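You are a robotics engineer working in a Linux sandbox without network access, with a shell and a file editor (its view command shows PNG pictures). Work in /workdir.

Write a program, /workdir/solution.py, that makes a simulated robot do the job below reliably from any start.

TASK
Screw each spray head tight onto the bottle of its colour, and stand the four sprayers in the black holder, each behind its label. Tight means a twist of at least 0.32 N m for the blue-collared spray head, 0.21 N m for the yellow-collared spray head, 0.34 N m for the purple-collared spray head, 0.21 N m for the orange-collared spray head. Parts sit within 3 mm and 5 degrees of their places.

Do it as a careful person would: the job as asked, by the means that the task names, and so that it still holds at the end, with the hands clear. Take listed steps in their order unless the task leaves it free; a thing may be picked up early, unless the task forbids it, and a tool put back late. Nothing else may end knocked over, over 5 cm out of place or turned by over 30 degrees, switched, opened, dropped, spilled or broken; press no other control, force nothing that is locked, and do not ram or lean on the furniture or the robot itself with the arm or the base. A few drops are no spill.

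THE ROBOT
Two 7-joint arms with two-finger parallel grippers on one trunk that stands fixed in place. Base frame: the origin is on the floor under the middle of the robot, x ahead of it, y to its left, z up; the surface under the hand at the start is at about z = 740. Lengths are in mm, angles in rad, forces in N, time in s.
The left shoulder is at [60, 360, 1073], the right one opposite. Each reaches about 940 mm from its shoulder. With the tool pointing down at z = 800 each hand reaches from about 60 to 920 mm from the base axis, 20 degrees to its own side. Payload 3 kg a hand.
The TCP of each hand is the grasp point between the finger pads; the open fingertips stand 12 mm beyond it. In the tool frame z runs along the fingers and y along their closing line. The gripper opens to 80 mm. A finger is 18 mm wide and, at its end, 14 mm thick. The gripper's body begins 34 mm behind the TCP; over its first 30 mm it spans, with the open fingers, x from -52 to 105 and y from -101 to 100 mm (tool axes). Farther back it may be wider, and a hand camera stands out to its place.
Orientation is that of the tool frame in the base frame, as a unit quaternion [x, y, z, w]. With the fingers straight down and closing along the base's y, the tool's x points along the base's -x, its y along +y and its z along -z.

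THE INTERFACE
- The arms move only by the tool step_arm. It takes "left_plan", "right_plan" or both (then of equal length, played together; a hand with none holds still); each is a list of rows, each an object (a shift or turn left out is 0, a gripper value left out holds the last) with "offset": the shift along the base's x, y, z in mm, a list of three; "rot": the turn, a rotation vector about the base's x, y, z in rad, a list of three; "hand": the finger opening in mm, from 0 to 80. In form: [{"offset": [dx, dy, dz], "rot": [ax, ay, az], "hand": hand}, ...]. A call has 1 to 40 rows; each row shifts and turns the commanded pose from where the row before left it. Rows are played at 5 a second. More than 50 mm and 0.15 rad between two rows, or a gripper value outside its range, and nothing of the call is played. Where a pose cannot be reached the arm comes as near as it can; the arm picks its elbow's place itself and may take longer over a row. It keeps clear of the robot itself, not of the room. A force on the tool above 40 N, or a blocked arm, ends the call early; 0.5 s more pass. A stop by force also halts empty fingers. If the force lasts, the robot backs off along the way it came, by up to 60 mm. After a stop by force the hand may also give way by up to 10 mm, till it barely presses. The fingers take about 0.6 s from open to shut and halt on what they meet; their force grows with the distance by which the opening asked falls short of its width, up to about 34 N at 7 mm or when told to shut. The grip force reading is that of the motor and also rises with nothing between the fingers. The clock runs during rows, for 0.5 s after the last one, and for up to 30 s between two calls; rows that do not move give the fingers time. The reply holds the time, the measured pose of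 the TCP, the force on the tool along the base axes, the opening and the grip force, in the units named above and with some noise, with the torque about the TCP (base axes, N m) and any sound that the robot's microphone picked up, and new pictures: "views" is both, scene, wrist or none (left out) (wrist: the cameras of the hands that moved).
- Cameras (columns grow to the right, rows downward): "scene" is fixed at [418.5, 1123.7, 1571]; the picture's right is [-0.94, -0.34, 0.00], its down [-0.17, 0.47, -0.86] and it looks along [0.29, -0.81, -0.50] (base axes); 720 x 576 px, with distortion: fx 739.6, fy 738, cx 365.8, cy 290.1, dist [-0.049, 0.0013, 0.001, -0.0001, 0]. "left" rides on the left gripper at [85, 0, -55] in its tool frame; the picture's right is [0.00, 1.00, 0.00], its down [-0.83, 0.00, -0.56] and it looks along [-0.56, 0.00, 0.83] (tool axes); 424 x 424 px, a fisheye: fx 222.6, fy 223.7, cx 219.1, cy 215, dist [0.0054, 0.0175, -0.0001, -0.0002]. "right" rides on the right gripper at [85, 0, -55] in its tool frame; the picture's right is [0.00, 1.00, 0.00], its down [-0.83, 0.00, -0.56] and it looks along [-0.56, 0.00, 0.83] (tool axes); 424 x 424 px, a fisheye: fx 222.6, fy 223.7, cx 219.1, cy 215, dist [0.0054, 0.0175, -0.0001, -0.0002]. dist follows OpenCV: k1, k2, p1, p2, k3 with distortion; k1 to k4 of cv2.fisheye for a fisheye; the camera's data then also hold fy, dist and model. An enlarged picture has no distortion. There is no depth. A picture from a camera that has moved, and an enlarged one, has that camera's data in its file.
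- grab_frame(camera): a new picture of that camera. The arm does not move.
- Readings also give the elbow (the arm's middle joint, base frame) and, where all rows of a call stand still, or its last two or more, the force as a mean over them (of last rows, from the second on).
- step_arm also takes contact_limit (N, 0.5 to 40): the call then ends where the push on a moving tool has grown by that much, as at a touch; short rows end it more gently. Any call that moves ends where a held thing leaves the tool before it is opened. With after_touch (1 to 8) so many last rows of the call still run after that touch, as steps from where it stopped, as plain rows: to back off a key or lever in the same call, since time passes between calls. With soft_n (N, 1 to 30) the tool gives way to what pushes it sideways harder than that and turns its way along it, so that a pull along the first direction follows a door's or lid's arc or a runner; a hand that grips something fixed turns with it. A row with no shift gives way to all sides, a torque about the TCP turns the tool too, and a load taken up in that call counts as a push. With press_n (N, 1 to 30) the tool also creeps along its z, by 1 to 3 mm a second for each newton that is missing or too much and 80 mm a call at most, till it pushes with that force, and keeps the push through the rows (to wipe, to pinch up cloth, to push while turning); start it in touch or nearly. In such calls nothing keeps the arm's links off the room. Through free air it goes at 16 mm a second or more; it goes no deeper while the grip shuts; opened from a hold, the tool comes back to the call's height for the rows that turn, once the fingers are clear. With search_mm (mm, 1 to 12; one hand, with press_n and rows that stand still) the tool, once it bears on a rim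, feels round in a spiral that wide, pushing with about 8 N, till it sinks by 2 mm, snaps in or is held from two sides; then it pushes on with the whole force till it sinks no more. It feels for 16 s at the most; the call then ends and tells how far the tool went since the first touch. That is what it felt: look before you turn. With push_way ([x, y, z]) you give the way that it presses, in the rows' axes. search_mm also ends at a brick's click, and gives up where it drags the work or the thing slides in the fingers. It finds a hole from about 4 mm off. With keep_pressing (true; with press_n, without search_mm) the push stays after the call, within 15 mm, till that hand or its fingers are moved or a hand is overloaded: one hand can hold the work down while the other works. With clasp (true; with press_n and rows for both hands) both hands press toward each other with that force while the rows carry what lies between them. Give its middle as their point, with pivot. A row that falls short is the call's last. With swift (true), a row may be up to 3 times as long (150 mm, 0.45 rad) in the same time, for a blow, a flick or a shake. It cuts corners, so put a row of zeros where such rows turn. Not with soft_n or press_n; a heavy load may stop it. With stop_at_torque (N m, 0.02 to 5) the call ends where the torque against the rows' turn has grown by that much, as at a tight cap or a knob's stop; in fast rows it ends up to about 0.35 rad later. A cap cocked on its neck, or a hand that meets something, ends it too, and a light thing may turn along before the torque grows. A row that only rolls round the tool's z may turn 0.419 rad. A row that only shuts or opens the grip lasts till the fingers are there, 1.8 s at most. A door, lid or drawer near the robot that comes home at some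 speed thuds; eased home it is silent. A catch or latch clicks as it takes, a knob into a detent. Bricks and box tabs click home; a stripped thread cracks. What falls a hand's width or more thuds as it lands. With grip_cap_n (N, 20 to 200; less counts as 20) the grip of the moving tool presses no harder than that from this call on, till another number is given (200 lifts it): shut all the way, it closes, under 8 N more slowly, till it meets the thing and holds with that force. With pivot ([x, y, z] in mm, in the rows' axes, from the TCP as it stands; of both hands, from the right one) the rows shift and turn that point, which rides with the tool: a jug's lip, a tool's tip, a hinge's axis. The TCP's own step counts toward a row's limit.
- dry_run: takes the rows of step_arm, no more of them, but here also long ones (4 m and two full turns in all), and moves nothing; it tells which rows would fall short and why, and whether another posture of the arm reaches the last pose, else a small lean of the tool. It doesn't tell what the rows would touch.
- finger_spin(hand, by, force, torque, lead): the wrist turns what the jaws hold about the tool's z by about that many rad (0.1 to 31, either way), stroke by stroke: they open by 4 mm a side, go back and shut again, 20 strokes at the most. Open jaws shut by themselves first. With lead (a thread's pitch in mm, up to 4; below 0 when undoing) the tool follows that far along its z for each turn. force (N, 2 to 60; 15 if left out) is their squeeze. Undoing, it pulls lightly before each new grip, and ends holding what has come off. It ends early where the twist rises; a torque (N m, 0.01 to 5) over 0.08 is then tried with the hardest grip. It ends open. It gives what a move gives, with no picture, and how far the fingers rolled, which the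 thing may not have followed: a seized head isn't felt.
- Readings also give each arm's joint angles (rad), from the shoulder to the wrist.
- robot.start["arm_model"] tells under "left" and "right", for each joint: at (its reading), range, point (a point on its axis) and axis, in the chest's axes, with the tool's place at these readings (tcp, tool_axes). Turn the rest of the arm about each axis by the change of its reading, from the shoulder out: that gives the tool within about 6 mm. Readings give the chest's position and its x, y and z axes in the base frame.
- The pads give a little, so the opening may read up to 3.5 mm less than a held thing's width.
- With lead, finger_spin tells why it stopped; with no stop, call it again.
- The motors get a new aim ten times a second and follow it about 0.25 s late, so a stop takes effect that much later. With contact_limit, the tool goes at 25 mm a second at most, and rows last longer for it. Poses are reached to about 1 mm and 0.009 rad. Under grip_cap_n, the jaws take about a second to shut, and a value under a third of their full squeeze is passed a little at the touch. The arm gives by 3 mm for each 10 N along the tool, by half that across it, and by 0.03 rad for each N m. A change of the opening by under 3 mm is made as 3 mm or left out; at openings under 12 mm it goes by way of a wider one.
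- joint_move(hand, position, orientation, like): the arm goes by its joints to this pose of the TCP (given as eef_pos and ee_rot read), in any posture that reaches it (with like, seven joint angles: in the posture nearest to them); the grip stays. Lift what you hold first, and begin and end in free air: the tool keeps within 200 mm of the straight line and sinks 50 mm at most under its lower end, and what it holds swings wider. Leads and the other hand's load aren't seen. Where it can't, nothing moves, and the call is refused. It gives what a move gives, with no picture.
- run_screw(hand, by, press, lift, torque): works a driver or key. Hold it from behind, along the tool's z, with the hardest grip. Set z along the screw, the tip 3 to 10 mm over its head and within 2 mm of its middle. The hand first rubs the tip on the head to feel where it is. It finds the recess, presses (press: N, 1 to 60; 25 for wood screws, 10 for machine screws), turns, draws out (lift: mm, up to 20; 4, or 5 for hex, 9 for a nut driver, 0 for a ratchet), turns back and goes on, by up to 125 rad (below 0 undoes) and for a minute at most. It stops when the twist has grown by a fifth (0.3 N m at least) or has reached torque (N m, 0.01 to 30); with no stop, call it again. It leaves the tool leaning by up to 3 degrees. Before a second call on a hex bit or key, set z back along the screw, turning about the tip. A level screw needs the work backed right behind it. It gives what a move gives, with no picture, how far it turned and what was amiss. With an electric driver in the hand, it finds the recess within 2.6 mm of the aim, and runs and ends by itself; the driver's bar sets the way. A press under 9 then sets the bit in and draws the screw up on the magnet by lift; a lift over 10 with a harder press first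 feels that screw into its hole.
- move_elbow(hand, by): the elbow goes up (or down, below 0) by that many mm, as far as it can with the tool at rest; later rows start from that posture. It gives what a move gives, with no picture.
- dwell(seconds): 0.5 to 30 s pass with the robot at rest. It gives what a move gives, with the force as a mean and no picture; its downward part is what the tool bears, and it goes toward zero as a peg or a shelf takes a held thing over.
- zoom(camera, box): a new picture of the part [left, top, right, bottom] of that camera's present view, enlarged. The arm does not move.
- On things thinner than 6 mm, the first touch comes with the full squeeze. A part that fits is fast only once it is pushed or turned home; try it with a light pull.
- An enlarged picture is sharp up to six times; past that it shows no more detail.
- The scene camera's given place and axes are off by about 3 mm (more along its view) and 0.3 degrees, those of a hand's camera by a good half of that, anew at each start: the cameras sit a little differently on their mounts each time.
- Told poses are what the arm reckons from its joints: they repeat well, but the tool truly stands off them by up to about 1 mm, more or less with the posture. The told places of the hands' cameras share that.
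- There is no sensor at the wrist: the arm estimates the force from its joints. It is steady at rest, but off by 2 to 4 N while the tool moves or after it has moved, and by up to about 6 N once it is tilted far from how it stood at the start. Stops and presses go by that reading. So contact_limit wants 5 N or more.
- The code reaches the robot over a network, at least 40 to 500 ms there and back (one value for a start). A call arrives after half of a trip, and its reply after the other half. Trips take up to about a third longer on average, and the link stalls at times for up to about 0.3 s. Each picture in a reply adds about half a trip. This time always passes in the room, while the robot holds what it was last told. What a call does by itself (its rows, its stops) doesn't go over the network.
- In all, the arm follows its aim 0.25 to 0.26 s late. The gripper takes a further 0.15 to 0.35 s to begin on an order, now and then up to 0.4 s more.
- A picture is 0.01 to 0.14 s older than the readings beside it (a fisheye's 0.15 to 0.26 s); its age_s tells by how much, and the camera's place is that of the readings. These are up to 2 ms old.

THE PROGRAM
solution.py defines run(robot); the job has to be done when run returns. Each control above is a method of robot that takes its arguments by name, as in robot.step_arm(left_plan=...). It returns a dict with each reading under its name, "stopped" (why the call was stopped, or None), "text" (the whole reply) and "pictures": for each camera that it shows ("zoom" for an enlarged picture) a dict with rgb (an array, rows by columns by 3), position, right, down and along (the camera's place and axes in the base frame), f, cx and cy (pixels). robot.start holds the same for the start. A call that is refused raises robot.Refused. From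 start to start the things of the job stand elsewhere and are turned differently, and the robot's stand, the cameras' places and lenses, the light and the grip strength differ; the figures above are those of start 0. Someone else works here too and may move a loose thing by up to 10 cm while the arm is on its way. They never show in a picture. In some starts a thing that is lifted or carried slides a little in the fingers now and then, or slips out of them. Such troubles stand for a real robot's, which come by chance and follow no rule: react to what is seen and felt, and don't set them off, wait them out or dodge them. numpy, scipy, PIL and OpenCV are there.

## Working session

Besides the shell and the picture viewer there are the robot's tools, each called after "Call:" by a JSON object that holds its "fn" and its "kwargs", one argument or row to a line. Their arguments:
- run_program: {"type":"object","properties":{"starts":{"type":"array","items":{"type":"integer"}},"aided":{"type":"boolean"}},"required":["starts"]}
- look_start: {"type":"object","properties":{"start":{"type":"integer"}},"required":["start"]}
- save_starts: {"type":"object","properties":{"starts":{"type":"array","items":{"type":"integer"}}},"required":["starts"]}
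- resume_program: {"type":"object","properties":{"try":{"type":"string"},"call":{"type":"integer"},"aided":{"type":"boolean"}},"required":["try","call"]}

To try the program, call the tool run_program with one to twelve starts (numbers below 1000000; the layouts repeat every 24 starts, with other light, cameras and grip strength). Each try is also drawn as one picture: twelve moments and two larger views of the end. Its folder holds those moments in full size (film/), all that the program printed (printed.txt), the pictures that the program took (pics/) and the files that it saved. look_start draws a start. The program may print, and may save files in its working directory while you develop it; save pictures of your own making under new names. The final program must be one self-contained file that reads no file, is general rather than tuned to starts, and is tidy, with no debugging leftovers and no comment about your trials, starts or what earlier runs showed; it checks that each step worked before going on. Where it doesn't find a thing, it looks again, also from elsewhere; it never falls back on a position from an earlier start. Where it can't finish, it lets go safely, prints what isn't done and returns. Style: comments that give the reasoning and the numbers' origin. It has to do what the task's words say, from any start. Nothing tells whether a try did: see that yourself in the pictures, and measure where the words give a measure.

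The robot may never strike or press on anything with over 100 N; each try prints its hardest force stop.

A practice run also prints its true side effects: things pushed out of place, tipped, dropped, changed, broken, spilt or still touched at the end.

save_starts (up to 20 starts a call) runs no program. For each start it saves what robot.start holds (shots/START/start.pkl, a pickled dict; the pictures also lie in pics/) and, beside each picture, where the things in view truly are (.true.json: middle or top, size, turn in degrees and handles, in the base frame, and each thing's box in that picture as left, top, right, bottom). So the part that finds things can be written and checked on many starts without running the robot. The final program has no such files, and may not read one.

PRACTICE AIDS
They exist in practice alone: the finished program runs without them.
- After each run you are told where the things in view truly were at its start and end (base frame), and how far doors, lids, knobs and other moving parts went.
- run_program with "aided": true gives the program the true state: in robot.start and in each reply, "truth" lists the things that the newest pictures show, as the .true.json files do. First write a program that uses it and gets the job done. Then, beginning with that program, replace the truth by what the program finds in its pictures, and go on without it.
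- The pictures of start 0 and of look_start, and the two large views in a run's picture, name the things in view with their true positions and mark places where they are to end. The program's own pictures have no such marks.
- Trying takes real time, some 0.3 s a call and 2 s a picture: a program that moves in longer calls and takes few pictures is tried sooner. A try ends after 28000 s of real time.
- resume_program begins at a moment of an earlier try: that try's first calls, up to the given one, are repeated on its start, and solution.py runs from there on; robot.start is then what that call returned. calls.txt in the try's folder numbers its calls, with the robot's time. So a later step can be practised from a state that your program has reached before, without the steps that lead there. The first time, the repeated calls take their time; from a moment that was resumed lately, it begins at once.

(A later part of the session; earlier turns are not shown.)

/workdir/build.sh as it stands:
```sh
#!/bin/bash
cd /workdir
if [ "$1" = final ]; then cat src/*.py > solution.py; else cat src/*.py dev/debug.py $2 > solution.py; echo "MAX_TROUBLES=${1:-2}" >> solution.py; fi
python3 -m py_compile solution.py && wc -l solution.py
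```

Call:
{"fn": "run_program", "kwargs": {
  "starts": [144,145,146,147,148,149,150,151,152,153,154,155]
}}

```text
start 144: the program ran to its end; ended at 1277 s after 727 calls; force stops 0; side effects: none; picture: runs/044_start144/film.png
truly, at the start (base frame, mm): blue bottle middle [719.0, 344.0, 809.0], turned -91.0 degrees; yellow bottle middle [639.0, 199.0, 811.0], turned -109.0 degrees; purple bottle middle [864.0, 354.0, 809.0], turned -83.0 degrees; orange bottle middle [545.0, 344.0, 811.0], turned -61.0 degrees; blue-collared spray head middle [813.0, -235.0, 839.0], turned -90.0 degrees; yellow-collared spray head middle [603.0, -235.0, 839.0], turned -90.0 degrees; purple-collared spray head middle [673.0, -235.0, 839.0], turned -90.0 degrees; orange-collared spray head middle [743.0, -235.0, 839.0], turned -90.0 degrees; yellow trigger middle [603.0, -207.0, 885.0], turned to -0.0 degrees (shut 0.0, open 20.0); purple trigger middle [673.0, -207.0, 885.0], turned to -0.0 degrees (shut 0.0, open 20.0); orange trigger middle [743.0, -207.0, 885.0], turned to -0.0 degrees (shut 0.0, open 20.0); blue trigger middle [813.0, -207.0, 885.0], turned to -0.0 degrees (shut 0.0, open 20.0); lane divider middle [648.0, -525.0, 775.0], turned -90.0 degrees
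truly, at the end (base frame, mm): blue bottle middle [766.0, 214.0, 813.0], turned -139.0 degrees; yellow bottle middle [768.0, 114.0, 815.0], turned -136.0 degrees; purple bottle middle [768.0, 14.0, 814.0], turned -106.0 degrees; orange bottle middle [768.0, -87.0, 815.0], turned -90.0 degrees; blue-collared spray head middle [784.0, 214.0, 843.0], turned -179.0 degrees; yellow-collared spray head middle [785.0, 114.0, 846.0], turned -179.0 degrees; purple-collared spray head middle [786.0, 14.0, 843.0], turned -180.0 degrees; orange-collared spray head middle [785.0, -87.0, 846.0], turned 180.0 degrees; orange trigger middle [814.0, -87.0, 892.0], turned to -0.0 degrees (shut 0.0, open 20.0); blue trigger middle [812.0, 214.0, 889.0], turned to -0.0 degrees (shut 0.0, open 20.0); yellow trigger middle [813.0, 114.0, 892.0], turned to -0.0 degrees (shut 0.0, open 20.0); purple trigger middle [814.0, 14.0, 889.0], turned to -0.0 degrees (shut 0.0, open 20.0)
truly, parts that move: yellow trigger turns from 0 (shut) to 20 (open) degrees: -0 at the start, -0 to -0 on the way, -0 at the end; purple trigger turns from 0 (shut) to 20 (open) degrees: -0 at the start, -0 to -0 on the way, -0 at the end; orange trigger turns from 0 (shut) to 20 (open) degrees: -0 at the start, -0 to -0 on the way, -0 at the end; blue trigger turns from 0 (shut) to 20 (open) degrees: -0 at the start, -0 to -0 on the way, -0 at the end
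Looking again: the yellow head slipped out of the right hand

start 145: the program ran to its end; ended at 1323 s after 743 calls; force stops 0; side effects: none; picture: runs/044_start145/film.png
truly, at the start (base frame, mm): blue bottle middle [650.0, 69.0, 809.0], turned -92.0 degrees; yellow bottle middle [549.0, -109.0, 811.0], turned -110.0 degrees; purple bottle middle [845.0, -19.0, 809.0], turned -108.0 degrees; orange bottle middle [524.0, 35.0, 811.0], turned -85.0 degrees; blue-collared spray head middle [767.0, -468.0, 760.0], turned -65.0 degrees; yellow-collared spray head middle [553.0, -535.0, 839.0], turned -90.0 degrees; purple-collared spray head middle [623.0, -535.0, 839.0], turned -90.0 degrees; orange-collared spray head middle [693.0, -535.0, 839.0], turned -90.0 degrees; yellow trigger middle [553.0, -507.0, 885.0], turned to -0.0 degrees (shut 0.0, open 20.0); purple trigger middle [623.0, -507.0, 885.0], turned to -0.0 degrees (shut 0.0, open 20.0); folded teal t-shirt middle [518.0, 378.0, 788.0], turned -90.0 degrees; folded teal t-shirt middle [517.0, 373.0, 769.0], turned -89.0 degrees; orange trigger middle [693.0, -507.0, 885.0], turned to -0.0 degrees (shut 0.0, open 20.0); folded teal t-shirt middle [512.0, 377.0, 750.0], turned -91.0 degrees
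truly, at the end (base frame, mm): blue bottle middle [717.0, -88.0, 813.0], turned -179.0 degrees; yellow bottle middle [718.0, -187.0, 815.0], turned -128.0 degrees; purple bottle middle [718.0, -287.0, 813.0], turned -157.0 degrees; orange bottle middle [718.0, -387.0, 815.0], turned -131.0 degrees; blue-collared spray head middle [734.0, -88.0, 843.0], turned 180.0 degrees; yellow-collared spray head middle [735.0, -187.0, 846.0], turned -180.0 degrees; purple-collared spray head middle [735.0, -287.0, 843.0], turned 180.0 degrees; orange-collared spray head middle [735.0, -388.0, 846.0], turned 180.0 degrees; orange trigger middle [763.0, -388.0, 892.0], turned to -0.0 degrees (shut 0.0, open 20.0); blue trigger middle [762.0, -88.0, 889.0], turned to -0.0 degrees (shut 0.0, open 20.0); yellow trigger middle [763.0, -187.0, 892.0], turned to -0.0 degrees (shut 0.0, open 20.0); purple trigger middle [764.0, -287.0, 889.0], turned to -0.0 degrees (shut 0.0, open 20.0)
truly, parts that move: yellow trigger turns from 0 (shut) to 20 (open) degrees: -0 at the start, -0 to -0 on the way, -0 at the end; purple trigger turns from 0 (shut) to 20 (open) degrees: -0 at the start, -0 to -0 on the way, -0 at the end; orange trigger turns from 0 (shut) to 20 (open) degrees: -0 at the start, -0 to -0 on the way, -0 at the end; blue trigger turns from 0 (shut) to 20 (open) degrees: -0 at the start, -0 to -0 on the way, -0 at the end
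Looking again: the blue bottle is not where it was

start 146: the program ran to its end; ended at 1634 s after 765 calls; force stops 1, the hardest at 54 N; side effects: none; picture: runs/044_start146/film.png
truly, at the start (base frame, mm): blue bottle middle [612.0, 102.0, 809.0], turned -108.0 degrees; yellow bottle middle [503.0, -117.0, 811.0], turned -83.0 degrees; purple bottle middle [835.0, 56.0, 809.0], turned -72.0 degrees; orange bottle middle [428.0, 51.0, 811.0], turned -95.0 degrees; blue-collared spray head middle [713.0, -485.0, 839.0], turned -90.0 degrees; yellow-collared spray head middle [503.0, -485.0, 839.0], turned -90.0 degrees; purple-collared spray head middle [574.0, -451.0, 766.0], turned 91.0 degrees; orange-collared spray head middle [643.0, -485.0, 839.0], turned -90.0 degrees; yellow trigger middle [503.0, -457.0, 885.0], turned to -0.0 degrees (shut 0.0, open 20.0); orange trigger middle [643.0, -457.0, 885.0], turned to -0.0 degrees (shut 0.0, open 20.0); blue trigger middle [713.0, -457.0, 885.0], turned to -0.0 degrees (shut 0.0, open 20.0); purple trigger middle [620.0, -479.0, 760.0], turned to -0.0 degrees (shut 0.0, open 20.0)
truly, at the end (base frame, mm): blue bottle middle [667.0, -38.0, 813.0], turned -144.0 degrees; yellow bottle middle [668.0, -138.0, 815.0], turned 86.0 degrees; purple bottle middle [669.0, -238.0, 813.0], turned 155.0 degrees; orange bottle middle [668.0, -338.0, 815.0], turned -114.0 degrees; blue-collared spray head middle [684.0, -38.0, 843.0], turned 179.0 degrees; yellow-collared spray head middle [685.0, -138.0, 846.0], turned 180.0 degrees; purple-collared spray head middle [686.0, -238.0, 843.0], turned -180.0 degrees; orange-collared spray head middle [685.0, -337.0, 846.0], turned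 -180.0 degrees; orange trigger middle [713.0, -337.0, 892.0], turned to -0.0 degrees (shut 0.0, open 20.0); blue trigger middle [712.0, -39.0, 889.0], turned to -0.0 degrees (shut 0.0, open 20.0); yellow trigger middle [713.0, -138.0, 892.0], turned to -0.0 degrees (shut 0.0, open 20.0); purple trigger middle [714.0, -238.0, 889.0], turned to -0.0 degrees (shut 0.0, open 20.0)
truly, parts that move: yellow trigger turns from 0 (shut) to 20 (open) degrees: -0 at the start, -0 to -0 on the way, -0 at the end; orange trigger turns from 0 (shut) to 20 (open) degrees: -0 at the start, -0 to -0 on the way, -0 at the end; blue trigger turns from 0 (shut) to 20 (open) degrees: -0 at the start, -0 to -0 on the way, -0 at the end; purple trigger turns from 0 (shut) to 20 (open) degrees: -0 at the start, -0 to -0 on the way, -0 at the end
Looking again: stopped in row 9 (right hand): the held thing left the tool; the commanded pose is now the measured one
Looking again: the purple head slipped out of the right hand

start 147: the program ran to its end; ended at 1398 s after 718 calls; force stops 0; side effects: none; picture: runs/044_start147/film.png
truly, at the start (base frame, mm): blue bottle middle [714.0, 294.0, 809.0], turned -97.0 degrees; yellow bottle middle [543.0, 99.0, 811.0], turned -127.0 degrees; purple bottle middle [937.0, 274.0, 809.0], turned -46.0 degrees; orange bottle middle [593.0, 265.0, 811.0], turned 175.0 degrees; blue-collared spray head middle [813.0, -285.0, 839.0], turned -90.0 degrees; yellow-collared spray head middle [603.0, -285.0, 839.0], turned -90.0 degrees; purple-collared spray head middle [673.0, -285.0, 839.0], turned -90.0 degrees; orange-collared spray head middle [743.0, -285.0, 839.0], turned -90.0 degrees; yellow trigger middle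 [603.0, -257.0, 885.0], turned to -0.0 degrees (shut 0.0, open 20.0); purple trigger middle [673.0, -257.0, 885.0], turned to -0.0 degrees (shut 0.0, open 20.0); orange trigger middle [743.0, -257.0, 885.0], turned to -0.0 degrees (shut 0.0, open 20.0); blue trigger middle [813.0, -257.0, 885.0], turned to -0.0 degrees (shut 0.0, open 20.0)
truly, at the end (base frame, mm): blue bottle middle [768.0, 163.0, 813.0], turned -151.0 degrees; yellow bottle middle [768.0, 63.0, 815.0], turned -124.0 degrees; purple bottle middle [767.0, -38.0, 813.0], turned -179.0 degrees; orange bottle middle [768.0, -139.0, 815.0], turned 130.0 degrees; blue-collared spray head middle [785.0, 163.0, 843.0], turned 180.0 degrees; yellow-collared spray head middle [785.0, 63.0, 846.0], turned -179.0 degrees; purple-collared spray head middle [785.0, -38.0, 843.0], turned -180.0 degrees; orange-collared spray head middle [785.0, -139.0, 846.0], turned 180.0 degrees; orange trigger middle [813.0, -139.0, 892.0], turned to -0.0 degrees (shut 0.0, open 20.0); blue trigger middle [814.0, 163.0, 889.0], turned to -0.0 degrees (shut 0.0, open 20.0); yellow trigger middle [813.0, 64.0, 892.0], turned to -0.0 degrees (shut 0.0, open 20.0); purple trigger middle [813.0, -38.0, 889.0], turned to -0.0 degrees (shut 0.0, open 20.0)
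truly, parts that move: yellow trigger turns from 0 (shut) to 20 (open) degrees: -0 at the start, -0 to -0 on the way, -0 at the end; purple trigger turns from 0 (shut) to 20 (open) degrees: -0 at the start, -0 to -0 on the way, -0 at the end; orange trigger turns from 0 (shut) to 20 (open) degrees: -0 at the start, -0 to -0 on the way, -0 at the end; blue trigger turns from 0 (shut) to 20 (open) degrees: -0 at the start, -0 to -0 on the way, -0 at the end

start 148: the program ran to its end; ended at 1092 s after 660 calls; force stops 0; side effects: none; picture: runs/044_start148/film.png
truly, at the start (base frame, mm): blue bottle middle [679.0, 291.0, 809.0], turned -97.0 degrees; yellow bottle middle [544.0, 162.0, 811.0], turned -122.0 degrees; purple bottle middle [866.0, 231.0, 809.0], turned -156.0 degrees; orange bottle middle [557.0, 297.0, 811.0], turned -87.0 degrees; blue-collared spray head middle [813.0, -285.0, 839.0], turned -90.0 degrees; yellow-collared spray head middle [603.0, -285.0, 839.0], turned -90.0 degrees; purple-collared spray head middle [673.0, -285.0, 839.0], turned -90.0 degrees; orange-collared spray head middle [743.0, -285.0, 839.0], turned -90.0 degrees; yellow trigger middle [603.0, -257.0, 885.0], turned to -0.0 degrees (shut 0.0, open 20.0); purple trigger middle [673.0, -257.0, 885.0], turned to -0.0 degrees (shut 0.0, open 20.0); orange trigger middle [743.0, -257.0, 885.0], turned to -0.0 degrees (shut 0.0, open 20.0); blue trigger middle [813.0, -257.0, 885.0], turned to -0.0 degrees (shut 0.0, open 20.0)
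truly, at the end (base frame, mm): blue bottle middle [767.0, 164.0, 813.0], turned -135.0 degrees; yellow bottle middle [769.0, 63.0, 815.0], turned -125.0 degrees; purple bottle middle [769.0, -36.0, 813.0], turned 175.0 degrees; orange bottle middle [769.0, -138.0, 815.0], turned -139.0 degrees; blue-collared spray head middle [784.0, 164.0, 843.0], turned 180.0 degrees; yellow-collared spray head middle [786.0, 63.0, 846.0], turned -179.0 degrees; purple-collared spray head middle [786.0, -36.0, 843.0], turned -179.0 degrees; orange-collared spray head middle [786.0, -138.0, 846.0], turned 179.0 degrees; orange trigger middle [814.0, -138.0, 892.0], turned to -0.0 degrees (shut 0.0, open 20.0); blue trigger middle [813.0, 164.0, 889.0], turned to -0.0 degrees (shut 0.0, open 20.0); yellow trigger middle [814.0, 63.0, 892.0], turned to -0.0 degrees (shut 0.0, open 20.0); purple trigger middle [814.0, -36.0, 889.0], turned to -0.0 degrees (shut 0.0, open 20.0)
truly, parts that move: yellow trigger turns from 0 (shut) to 20 (open) degrees: -0 at the start, -0 to -0 on the way, -0 at the end; purple trigger turns from 0 (shut) to 20 (open) degrees: -0 at the start, -0 to -0 on the way, -0 at the end; orange trigger turns from 0 (shut) to 20 (open) degrees: -0 at the start, -0 to -0 on the way, -0 at the end; blue trigger turns from 0 (shut) to 20 (open) degrees: -0 at the start, -0 to -0 on the way, -0 at the end

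start 149: the program ran to its end; ended at 1366 s after 727 calls; force stops 0; side effects: none; picture: runs/044_start149/film.png
truly, at the start (base frame, mm): blue bottle middle [703.0, 307.0, 809.0], turned -92.0 degrees; yellow bottle middle [612.0, 28.0, 811.0], turned 72.0 degrees; purple bottle middle [931.0, 196.0, 809.0], turned -117.0 degrees; orange bottle middle [582.0, 195.0, 811.0], turned -66.0 degrees; blue-collared spray head middle [813.0, -285.0, 839.0], turned -90.0 degrees; yellow-collared spray head middle [603.0, -285.0, 839.0], turned -90.0 degrees; purple-collared spray head middle [673.0, -285.0, 839.0], turned -90.0 degrees; orange-collared spray head middle [743.0, -285.0, 839.0], turned -90.0 degrees; yellow trigger middle [603.0, -257.0, 885.0], turned to -0.0 degrees (shut 0.0, open 20.0); purple trigger middle [673.0, -257.0, 885.0], turned to -0.0 degrees (shut 0.0, open 20.0); orange trigger middle [743.0, -257.0, 885.0], turned to -0.0 degrees (shut 0.0, open 20.0); blue trigger middle [813.0, -257.0, 885.0], turned to -0.0 degrees (shut 0.0, open 20.0)
truly, at the end (base frame, mm): blue bottle middle [768.0, 163.0, 813.0], turned -129.0 degrees; yellow bottle middle [767.0, 62.0, 815.0], turned 67.0 degrees; purple bottle middle [767.0, -37.0, 813.0], turned 162.0 degrees; orange bottle middle [769.0, -138.0, 815.0], turned -88.0 degrees; blue-collared spray head middle [785.0, 163.0, 843.0], turned 180.0 degrees; yellow-collared spray head middle [784.0, 62.0, 846.0], turned -180.0 degrees; purple-collared spray head middle [785.0, -37.0, 843.0], turned -179.0 degrees; orange-collared spray head middle [786.0, -138.0, 846.0], turned -180.0 degrees; orange trigger middle [814.0, -138.0, 892.0], turned to -0.0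 degrees (shut 0.0, open 20.0); blue trigger middle [813.0, 162.0, 889.0], turned to -0.0 degrees (shut 0.0, open 20.0); yellow trigger middle [813.0, 62.0, 892.0], turned to -0.0 degrees (shut 0.0, open 20.0); purple trigger middle [813.0, -37.0, 889.0], turned to -0.0 degrees (shut 0.0, open 20.0)
truly, parts that move: yellow trigger turns from 0 (shut) to 20 (open) degrees: -0 at the start, -0 to -0 on the way, -0 at the end; purple trigger turns from 0 (shut) to 20 (open) degrees: -0 at the start, -0 to -0 on the way, -0 at the end; orange trigger turns from 0 (shut) to 20 (open) degrees: -0 at the start, -0 to -0 on the way, -0 at the end; blue trigger turns from 0 (shut) to 20 (open) degrees: -0 at the start, -0 to -0 on the way, -0 at the end

start 150: the program ran to its end; ended at 1239 s after 732 calls; force stops 0; side effects: none; picture: runs/044_start150/film.png
truly, at the start (base frame, mm): blue bottle middle [617.0, 81.0, 809.0], turned -81.0 degrees; yellow bottle middle [482.0, -30.0, 811.0], turned -97.0 degrees; purple bottle middle [834.0, 54.0, 809.0], turned -53.0 degrees; orange bottle middle [475.0, 104.0, 811.0], turned -23.0 degrees; blue-collared spray head middle [713.0, -485.0, 839.0], turned -90.0 degrees; yellow-collared spray head middle [503.0, -485.0, 839.0], turned -90.0 degrees; purple-collared spray head middle [573.0, -485.0, 839.0], turned -90.0 degrees; orange-collared spray head middle [643.0, -485.0, 839.0], turned -90.0 degrees; yellow trigger middle [503.0, -457.0, 885.0], turned to -0.0 degrees (shut 0.0, open 20.0); purple trigger middle [573.0, -457.0, 885.0], turned to -0.0 degrees (shut 0.0, open 20.0); orange trigger middle [643.0, -457.0, 885.0], turned to -0.0 degrees (shut 0.0, open 20.0); blue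 trigger middle [713.0, -457.0, 885.0], turned to -0.0 degrees (shut 0.0, open 20.0)
truly, at the end (base frame, mm): blue bottle middle [668.0, -37.0, 813.0], turned 58.0 degrees; yellow bottle middle [669.0, -137.0, 815.0], turned 63.0 degrees; purple bottle middle [668.0, -237.0, 813.0], turned -83.0 degrees; orange bottle middle [667.0, -339.0, 815.0], turned 125.0 degrees; blue-collared spray head middle [685.0, -37.0, 843.0], turned 180.0 degrees; yellow-collared spray head middle [686.0, -137.0, 846.0], turned 179.0 degrees; purple-collared spray head middle [685.0, -237.0, 843.0], turned -180.0 degrees; orange-collared spray head middle [684.0, -339.0, 846.0], turned -180.0 degrees; orange trigger middle [713.0, -339.0, 892.0], turned to -0.0 degrees (shut 0.0, open 20.0); blue trigger middle [713.0, -38.0, 889.0], turned to -0.0 degrees (shut 0.0, open 20.0); yellow trigger middle [714.0, -137.0, 892.0], turned to -0.0 degrees (shut 0.0, open 20.0); purple trigger middle [713.0, -237.0, 889.0], turned to -0.0 degrees (shut 0.0, open 20.0)
truly, parts that move: yellow trigger turns from 0 (shut) to 20 (open) degrees: -0 at the start, -0 to -0 on the way, -0 at the end; purple trigger turns from 0 (shut) to 20 (open) degrees: -0 at the start, -0 to -0 on the way, -0 at the end; orange trigger turns from 0 (shut) to 20 (open) degrees: -0 at the start, -0 to -0 on the way, -0 at the end; blue trigger turns from 0 (shut) to 20 (open) degrees: -0 at the start, -0 to -0 on the way, -0 at the end
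Looking again: the orange bottle slipped out of the right hand
Looking again: the purple head slipped out of the right hand

start 151: the program ran to its end; ended at 1261 s after 695 calls; force stops 0; side effects: none; picture: runs/044_start151/film.png
truly, at the start (base frame, mm): blue bottle middle [714.0, 259.0, 809.0], turned -88.0 degrees; yellow bottle middle [535.0, -8.0, 811.0], turned -104.0 degrees; purple bottle middle [929.0, 132.0, 809.0], turned -170.0 degrees; orange bottle middle [595.0, 159.0, 811.0], turned -125.0 degrees; blue-collared spray head middle [813.0, -335.0, 839.0], turned -90.0 degrees; yellow-collared spray head middle [603.0, -335.0, 839.0], turned -90.0 degrees; purple-collared spray head middle [673.0, -335.0, 839.0], turned -90.0 degrees; orange-collared spray head middle [743.0, -335.0, 839.0], turned -90.0 degrees; price ticket middle [593.0, -685.0, 767.0], turned -90.0 degrees; price ticket middle [593.0, -760.0, 767.0], turned -90.0 degrees; price ticket middle [593.0, -835.0, 767.0], turned -90.0 degrees; lane divider middle [648.0, -625.0, 775.0], turned -90.0 degrees
truly, at the end (base frame, mm): blue bottle middle [768.0, 114.0, 813.0], turned -132.0 degrees; yellow bottle middle [769.0, 13.0, 815.0], turned -102.0 degrees; purple bottle middle [767.0, -88.0, 813.0], turned 100.0 degrees; orange bottle middle [768.0, -187.0, 815.0], turned -137.0 degrees; blue-collared spray head middle [785.0, 114.0, 843.0], turned 180.0 degrees; yellow-collared spray head middle [786.0, 13.0, 846.0], turned -179.0 degrees; purple-collared spray head middle [784.0, -88.0, 843.0], turned 180.0 degrees; orange-collared spray head middle [785.0, -188.0, 846.0], turned 180.0 degrees; orange trigger middle [814.0, -188.0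, 892.0], turned to -0.0 degrees (shut 0.0, open 20.0); blue trigger middle [814.0, 113.0, 889.0], turned to -0.0 degrees (shut 0.0, open 20.0); yellow trigger middle [814.0, 13.0, 892.0], turned to -0.0 degrees (shut 0.0, open 20.0); purple trigger middle [812.0, -88.0, 889.0], turned to -0.0 degrees (shut 0.0, open 20.0)
truly, parts that move: yellow trigger turns from 0 (shut) to 20 (open) degrees: -0 at the start, -0 to -0 on the way, -0 at the end; purple trigger turns from 0 (shut) to 20 (open) degrees: -0 at the start, -0 to -0 on the way, -0 at the end; orange trigger turns from 0 (shut) to 20 (open) degrees: -0 at the start, -0 to -0 on the way, -0 at the end; blue trigger turns from 0 (shut) to 20 (open) degrees: -0 at the start, -0 to -0 on the way, -0 at the end

start 152: the program ran to its end; ended at 1144 s after 674 calls; force stops 0; side effects: none; picture: runs/044_start152/film.png
truly, at the start (base frame, mm): blue bottle middle [715.0, 387.0, 809.0], turned -83.0 degrees; yellow bottle middle [611.0, 142.0, 811.0], turned 51.0 degrees; purple bottle middle [919.0, 300.0, 809.0], turned -45.0 degrees; orange bottle middle [582.0, 324.0, 811.0], turned 146.0 degrees; blue-collared spray head middle [853.0, -166.0, 766.0], turned -142.0 degrees; yellow-collared spray head middle [603.0, -185.0, 839.0], turned -90.0 degrees; purple-collared spray head middle [673.0, -185.0, 839.0], turned -90.0 degrees; orange-collared spray head middle [743.0, -185.0, 839.0], turned -90.0 degrees; purple trigger middle [673.0, -157.0, 885.0], turned to -0.0 degrees (shut 0.0, open 20.0); yellow trigger middle [603.0, -157.0, 885.0], turned to -0.0 degrees (shut 0.0, open 20.0); orange trigger middle [743.0, -157.0, 885.0], turned to -0.0 degrees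 (shut 0.0, open 20.0); lane divider middle [648.0, -475.0, 775.0], turned -90.0 degrees; blue trigger middle [848.0, -112.0, 760.0], turned to -0.0 degrees (shut 0.0, open 20.0)
truly, at the end (base frame, mm): blue bottle middle [769.0, 263.0, 813.0], turned -115.0 degrees; yellow bottle middle [767.0, 162.0, 815.0], turned 43.0 degrees; purple bottle middle [767.0, 64.0, 813.0], turned 172.0 degrees; orange bottle middle [768.0, -37.0, 815.0], turned 128.0 degrees; blue-collared spray head middle [786.0, 263.0, 843.0], turned -179.0 degrees; yellow-collared spray head middle [784.0, 162.0, 846.0], turned -180.0 degrees; purple-collared spray head middle [784.0, 64.0, 843.0], turned -180.0 degrees; orange-collared spray head middle [785.0, -37.0, 846.0], turned -180.0 degrees; orange trigger middle [814.0, -37.0, 892.0], turned to -0.0 degrees (shut 0.0, open 20.0); blue trigger middle [814.0, 264.0, 889.0], turned to -0.0 degrees (shut 0.0, open 20.0); yellow trigger middle [813.0, 162.0, 892.0], turned to -0.0 degrees (shut 0.0, open 20.0); purple trigger middle [812.0, 64.0, 889.0], turned to -0.0 degrees (shut 0.0, open 20.0)
truly, parts that move: purple trigger turns from 0 (shut) to 20 (open) degrees: -0 at the start, -0 to -0 on the way, -0 at the end; yellow trigger turns from 0 (shut) to 20 (open) degrees: -0 at the start, -0 to -0 on the way, -0 at the end; orange trigger turns from 0 (shut) to 20 (open) degrees: -0 at the start, -0 to -0 on the way, -0 at the end; blue trigger turns from 0 (shut) to 20 (open) degrees: -0 at the start, -0 to -0 on the way, -0 at the end
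Looking again: the blue head slipped out of the right hand

start 153: the program ran to its end; ended at 1090 s after 658 calls; force stops 0; side effects: none; picture: runs/044_start153/film.png
truly, at the start (base frame, mm): blue bottle middle [706.0, 349.0, 809.0], turned -84.0 degrees; yellow bottle middle [617.0, 138.0, 811.0], turned -100.0 degrees; purple bottle middle [864.0, 339.0, 809.0], turned -80.0 degrees; orange bottle middle [553.0, 348.0, 811.0], turned -34.0 degrees; blue-collared spray head middle [813.0, -235.0, 839.0], turned -90.0 degrees; yellow-collared spray head middle [603.0, -235.0, 839.0], turned -90.0 degrees; purple-collared spray head middle [673.0, -235.0, 839.0], turned -90.0 degrees; orange-collared spray head middle [743.0, -235.0, 839.0], turned -90.0 degrees; yellow trigger middle [603.0, -207.0, 885.0], turned to -0.0 degrees (shut 0.0, open 20.0); purple trigger middle [673.0, -207.0, 885.0], turned to -0.0 degrees (shut 0.0, open 20.0); orange trigger middle [743.0, -207.0, 885.0], turned to -0.0 degrees (shut 0.0, open 20.0); blue trigger middle [813.0, -207.0, 885.0], turned to -0.0 degrees (shut 0.0, open 20.0)
truly, at the end (base frame, mm): blue bottle middle [767.0, 213.0, 813.0], turned -111.0 degrees; yellow bottle middle [769.0, 113.0, 815.0], turned -107.0 degrees; purple bottle middle [768.0, 14.0, 813.0], turned -120.0 degrees; orange bottle middle [767.0, -88.0, 815.0], turned -89.0 degrees; blue-collared spray head middle [784.0, 213.0, 843.0], turned -179.0 degrees; yellow-collared spray head middle [786.0, 113.0, 846.0], turned -179.0 degrees; purple-collared spray head middle [785.0, 14.0, 843.0], turned -179.0 degrees; orange-collared spray head middle [784.0, -88.0, 846.0], turned 179.0 degrees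; orange trigger middle [813.0, -89.0, 892.0], turned to -0.0 degrees (shut 0.0, open 20.0); blue trigger middle [813.0, 214.0, 889.0], turned to -0.0 degrees (shut 0.0, open 20.0); yellow trigger middle [814.0, 114.0, 892.0], turned to -0.0 degrees (shut 0.0, open 20.0); purple trigger middle [814.0, 14.0, 889.0], turned to -0.0 degrees (shut 0.0, open 20.0)
truly, parts that move: yellow trigger turns from 0 (shut) to 20 (open) degrees: -0 at the start, -0 to -0 on the way, -0 at the end; purple trigger turns from 0 (shut) to 20 (open) degrees: -0 at the start, -0 to -0 on the way, -0 at the end; orange trigger turns from 0 (shut) to 20 (open) degrees: -0 at the start, -0 to -0 on the way, -0 at the end; blue trigger turns from 0 (shut) to 20 (open) degrees: -0 at the start, -0 to -0 on the way, -0 at the end

start 154: the program ran to its end; ended at 1552 s after 716 calls; force stops 0; side effects: none; picture: runs/044_start154/film.png
truly, at the start (base frame, mm): blue bottle middle [715.0, 301.0, 809.0], turned 3.0 degrees; yellow bottle middle [590.0, 85.0, 811.0], turned 176.0 degrees; purple bottle middle [941.0, 257.0, 809.0], turned -58.0 degrees; orange bottle middle [542.0, 233.0, 811.0], turned -94.0 degrees; blue-collared spray head middle [813.0, -285.0, 839.0], turned -90.0 degrees; yellow-collared spray head middle [617.0, -216.0, 764.0], turned -75.0 degrees; purple-collared spray head middle [673.0, -285.0, 839.0], turned -90.0 degrees; orange-collared spray head middle [743.0, -285.0, 839.0], turned -90.0 degrees; purple trigger middle [673.0, -257.0, 885.0], turned to -0.0 degrees (shut 0.0, open 20.0); orange trigger middle [743.0, -257.0, 885.0], turned to -0.0 degrees (shut 0.0, open 20.0); yellow trigger middle [565.0, -201.0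, 755.0], turned to -0.0 degrees (shut 0.0, open 20.0); blue trigger middle [813.0, -257.0, 885.0], turned to -0.0 degrees (shut 0.0, open 20.0)
truly, at the end (base frame, mm): blue bottle middle [767.0, 163.0, 813.0], turned -23.0 degrees; yellow bottle middle [767.0, 63.0, 815.0], turned -109.0 degrees; purple bottle middle [768.0, -38.0, 813.0], turned -153.0 degrees; orange bottle middle [768.0, -138.0, 815.0], turned -125.0 degrees; blue-collared spray head middle [784.0, 163.0, 843.0], turned 180.0 degrees; yellow-collared spray head middle [784.0, 63.0, 846.0], turned -179.0 degrees; purple-collared spray head middle [785.0, -38.0, 843.0], turned -179.0 degrees; orange-collared spray head middle [785.0, -138.0, 846.0], turned 180.0 degrees; orange trigger middle [814.0, -138.0, 892.0], turned to -0.0 degrees (shut 0.0, open 20.0); blue trigger middle [813.0, 163.0, 889.0], turned to -0.0 degrees (shut 0.0, open 20.0); yellow trigger middle [813.0, 63.0, 892.0], turned to -0.0 degrees (shut 0.0, open 20.0); purple trigger middle [813.0, -37.0, 889.0], turned to -0.0 degrees (shut 0.0, open 20.0)
truly, parts that move: purple trigger turns from 0 (shut) to 20 (open) degrees: -0 at the start, -0 to -0 on the way, -0 at the end; orange trigger turns from 0 (shut) to 20 (open) degrees: -0 at the start, -0 to -0 on the way, -0 at the end; yellow trigger turns from 0 (shut) to 20 (open) degrees: -0 at the start, -0 to -0 on the way, -0 at the end; blue trigger turns from 0 (shut) to 20 (open) degrees: -0 at the start, -0 to -0 on the way, -0 at the end
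Looking again: the orange bottle slipped out of the left hand

start 155: the program ran to its end; ended at 1302 s after 716 calls; force stops 0; side effects: none; picture: runs/044_start155/film.png
truly, at the start (base frame, mm): blue bottle middle [708.0, 310.0, 809.0], turned -88.0 degrees; yellow bottle middle [592.0, 108.0, 811.0], turned 147.0 degrees; purple bottle middle [864.0, 323.0, 809.0], turned -93.0 degrees; orange bottle middle [580.0, 240.0, 811.0], turned -148.0 degrees; blue-collared spray head middle [813.0, -285.0, 839.0], turned -90.0 degrees; yellow-collared spray head middle [594.0, -229.0, 761.0], turned 61.0 degrees; purple-collared spray head middle [673.0, -285.0, 839.0], turned -90.0 degrees; orange-collared spray head middle [743.0, -285.0, 839.0], turned -90.0 degrees; purple trigger middle [673.0, -257.0, 885.0], turned to -0.0 degrees (shut 0.0, open 20.0); orange trigger middle [743.0, -257.0, 885.0], turned to -0.0 degrees (shut 0.0, open 20.0); blue trigger middle [813.0, -257.0, 885.0], turned to -0.0 degrees (shut 0.0, open 20.0); yellow trigger middle [621.0, -276.0, 756.0], turned to -0.0 degrees (shut 0.0, open 20.0)
truly, at the end (base frame, mm): blue bottle middle [768.0, 163.0, 813.0], turned -133.0 degrees; yellow bottle middle [768.0, 62.0, 815.0], turned -134.0 degrees; purple bottle middle [767.0, -37.0, 813.0], turned -128.0 degrees; orange bottle middle [769.0, -138.0, 815.0], turned 173.0 degrees; blue-collared spray head middle [785.0, 163.0, 843.0], turned 179.0 degrees; yellow-collared spray head middle [785.0, 62.0, 846.0], turned -180.0 degrees; purple-collared spray head middle [784.0, -37.0, 843.0], turned -180.0 degrees; orange-collared spray head middle [786.0, -138.0, 846.0], turned 180.0 degrees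; orange trigger middle [815.0, -138.0, 892.0], turned to -0.0 degrees (shut 0.0, open 20.0); blue trigger middle [813.0, 163.0, 889.0], turned to -0.0 degrees (shut 0.0, open 20.0); yellow trigger middle [814.0, 63.0, 892.0], turned to -0.0 degrees (shut 0.0, open 20.0); purple trigger middle [813.0, -37.0, 889.0], turned to -0.0 degrees (shut 0.0, open 20.0)
truly, parts that move: purple trigger turns from 0 (shut) to 20 (open) degrees: -0 at the start, -0 to -0 on the way, -0 at the end; orange trigger turns from 0 (shut) to 20 (open) degrees: -0 at the start, -0 to -0 on the way, -0 at the end; blue trigger turns from 0 (shut) to 20 (open) degrees: -0 at the start, -0 to -0 on the way, -0 at the end; yellow trigger turns from 0 (shut) to 20 (open) degrees: -0 at the start, -0 to -0 on the way, -0 at the end
Looking again: the left hand missed the blue bottle
```

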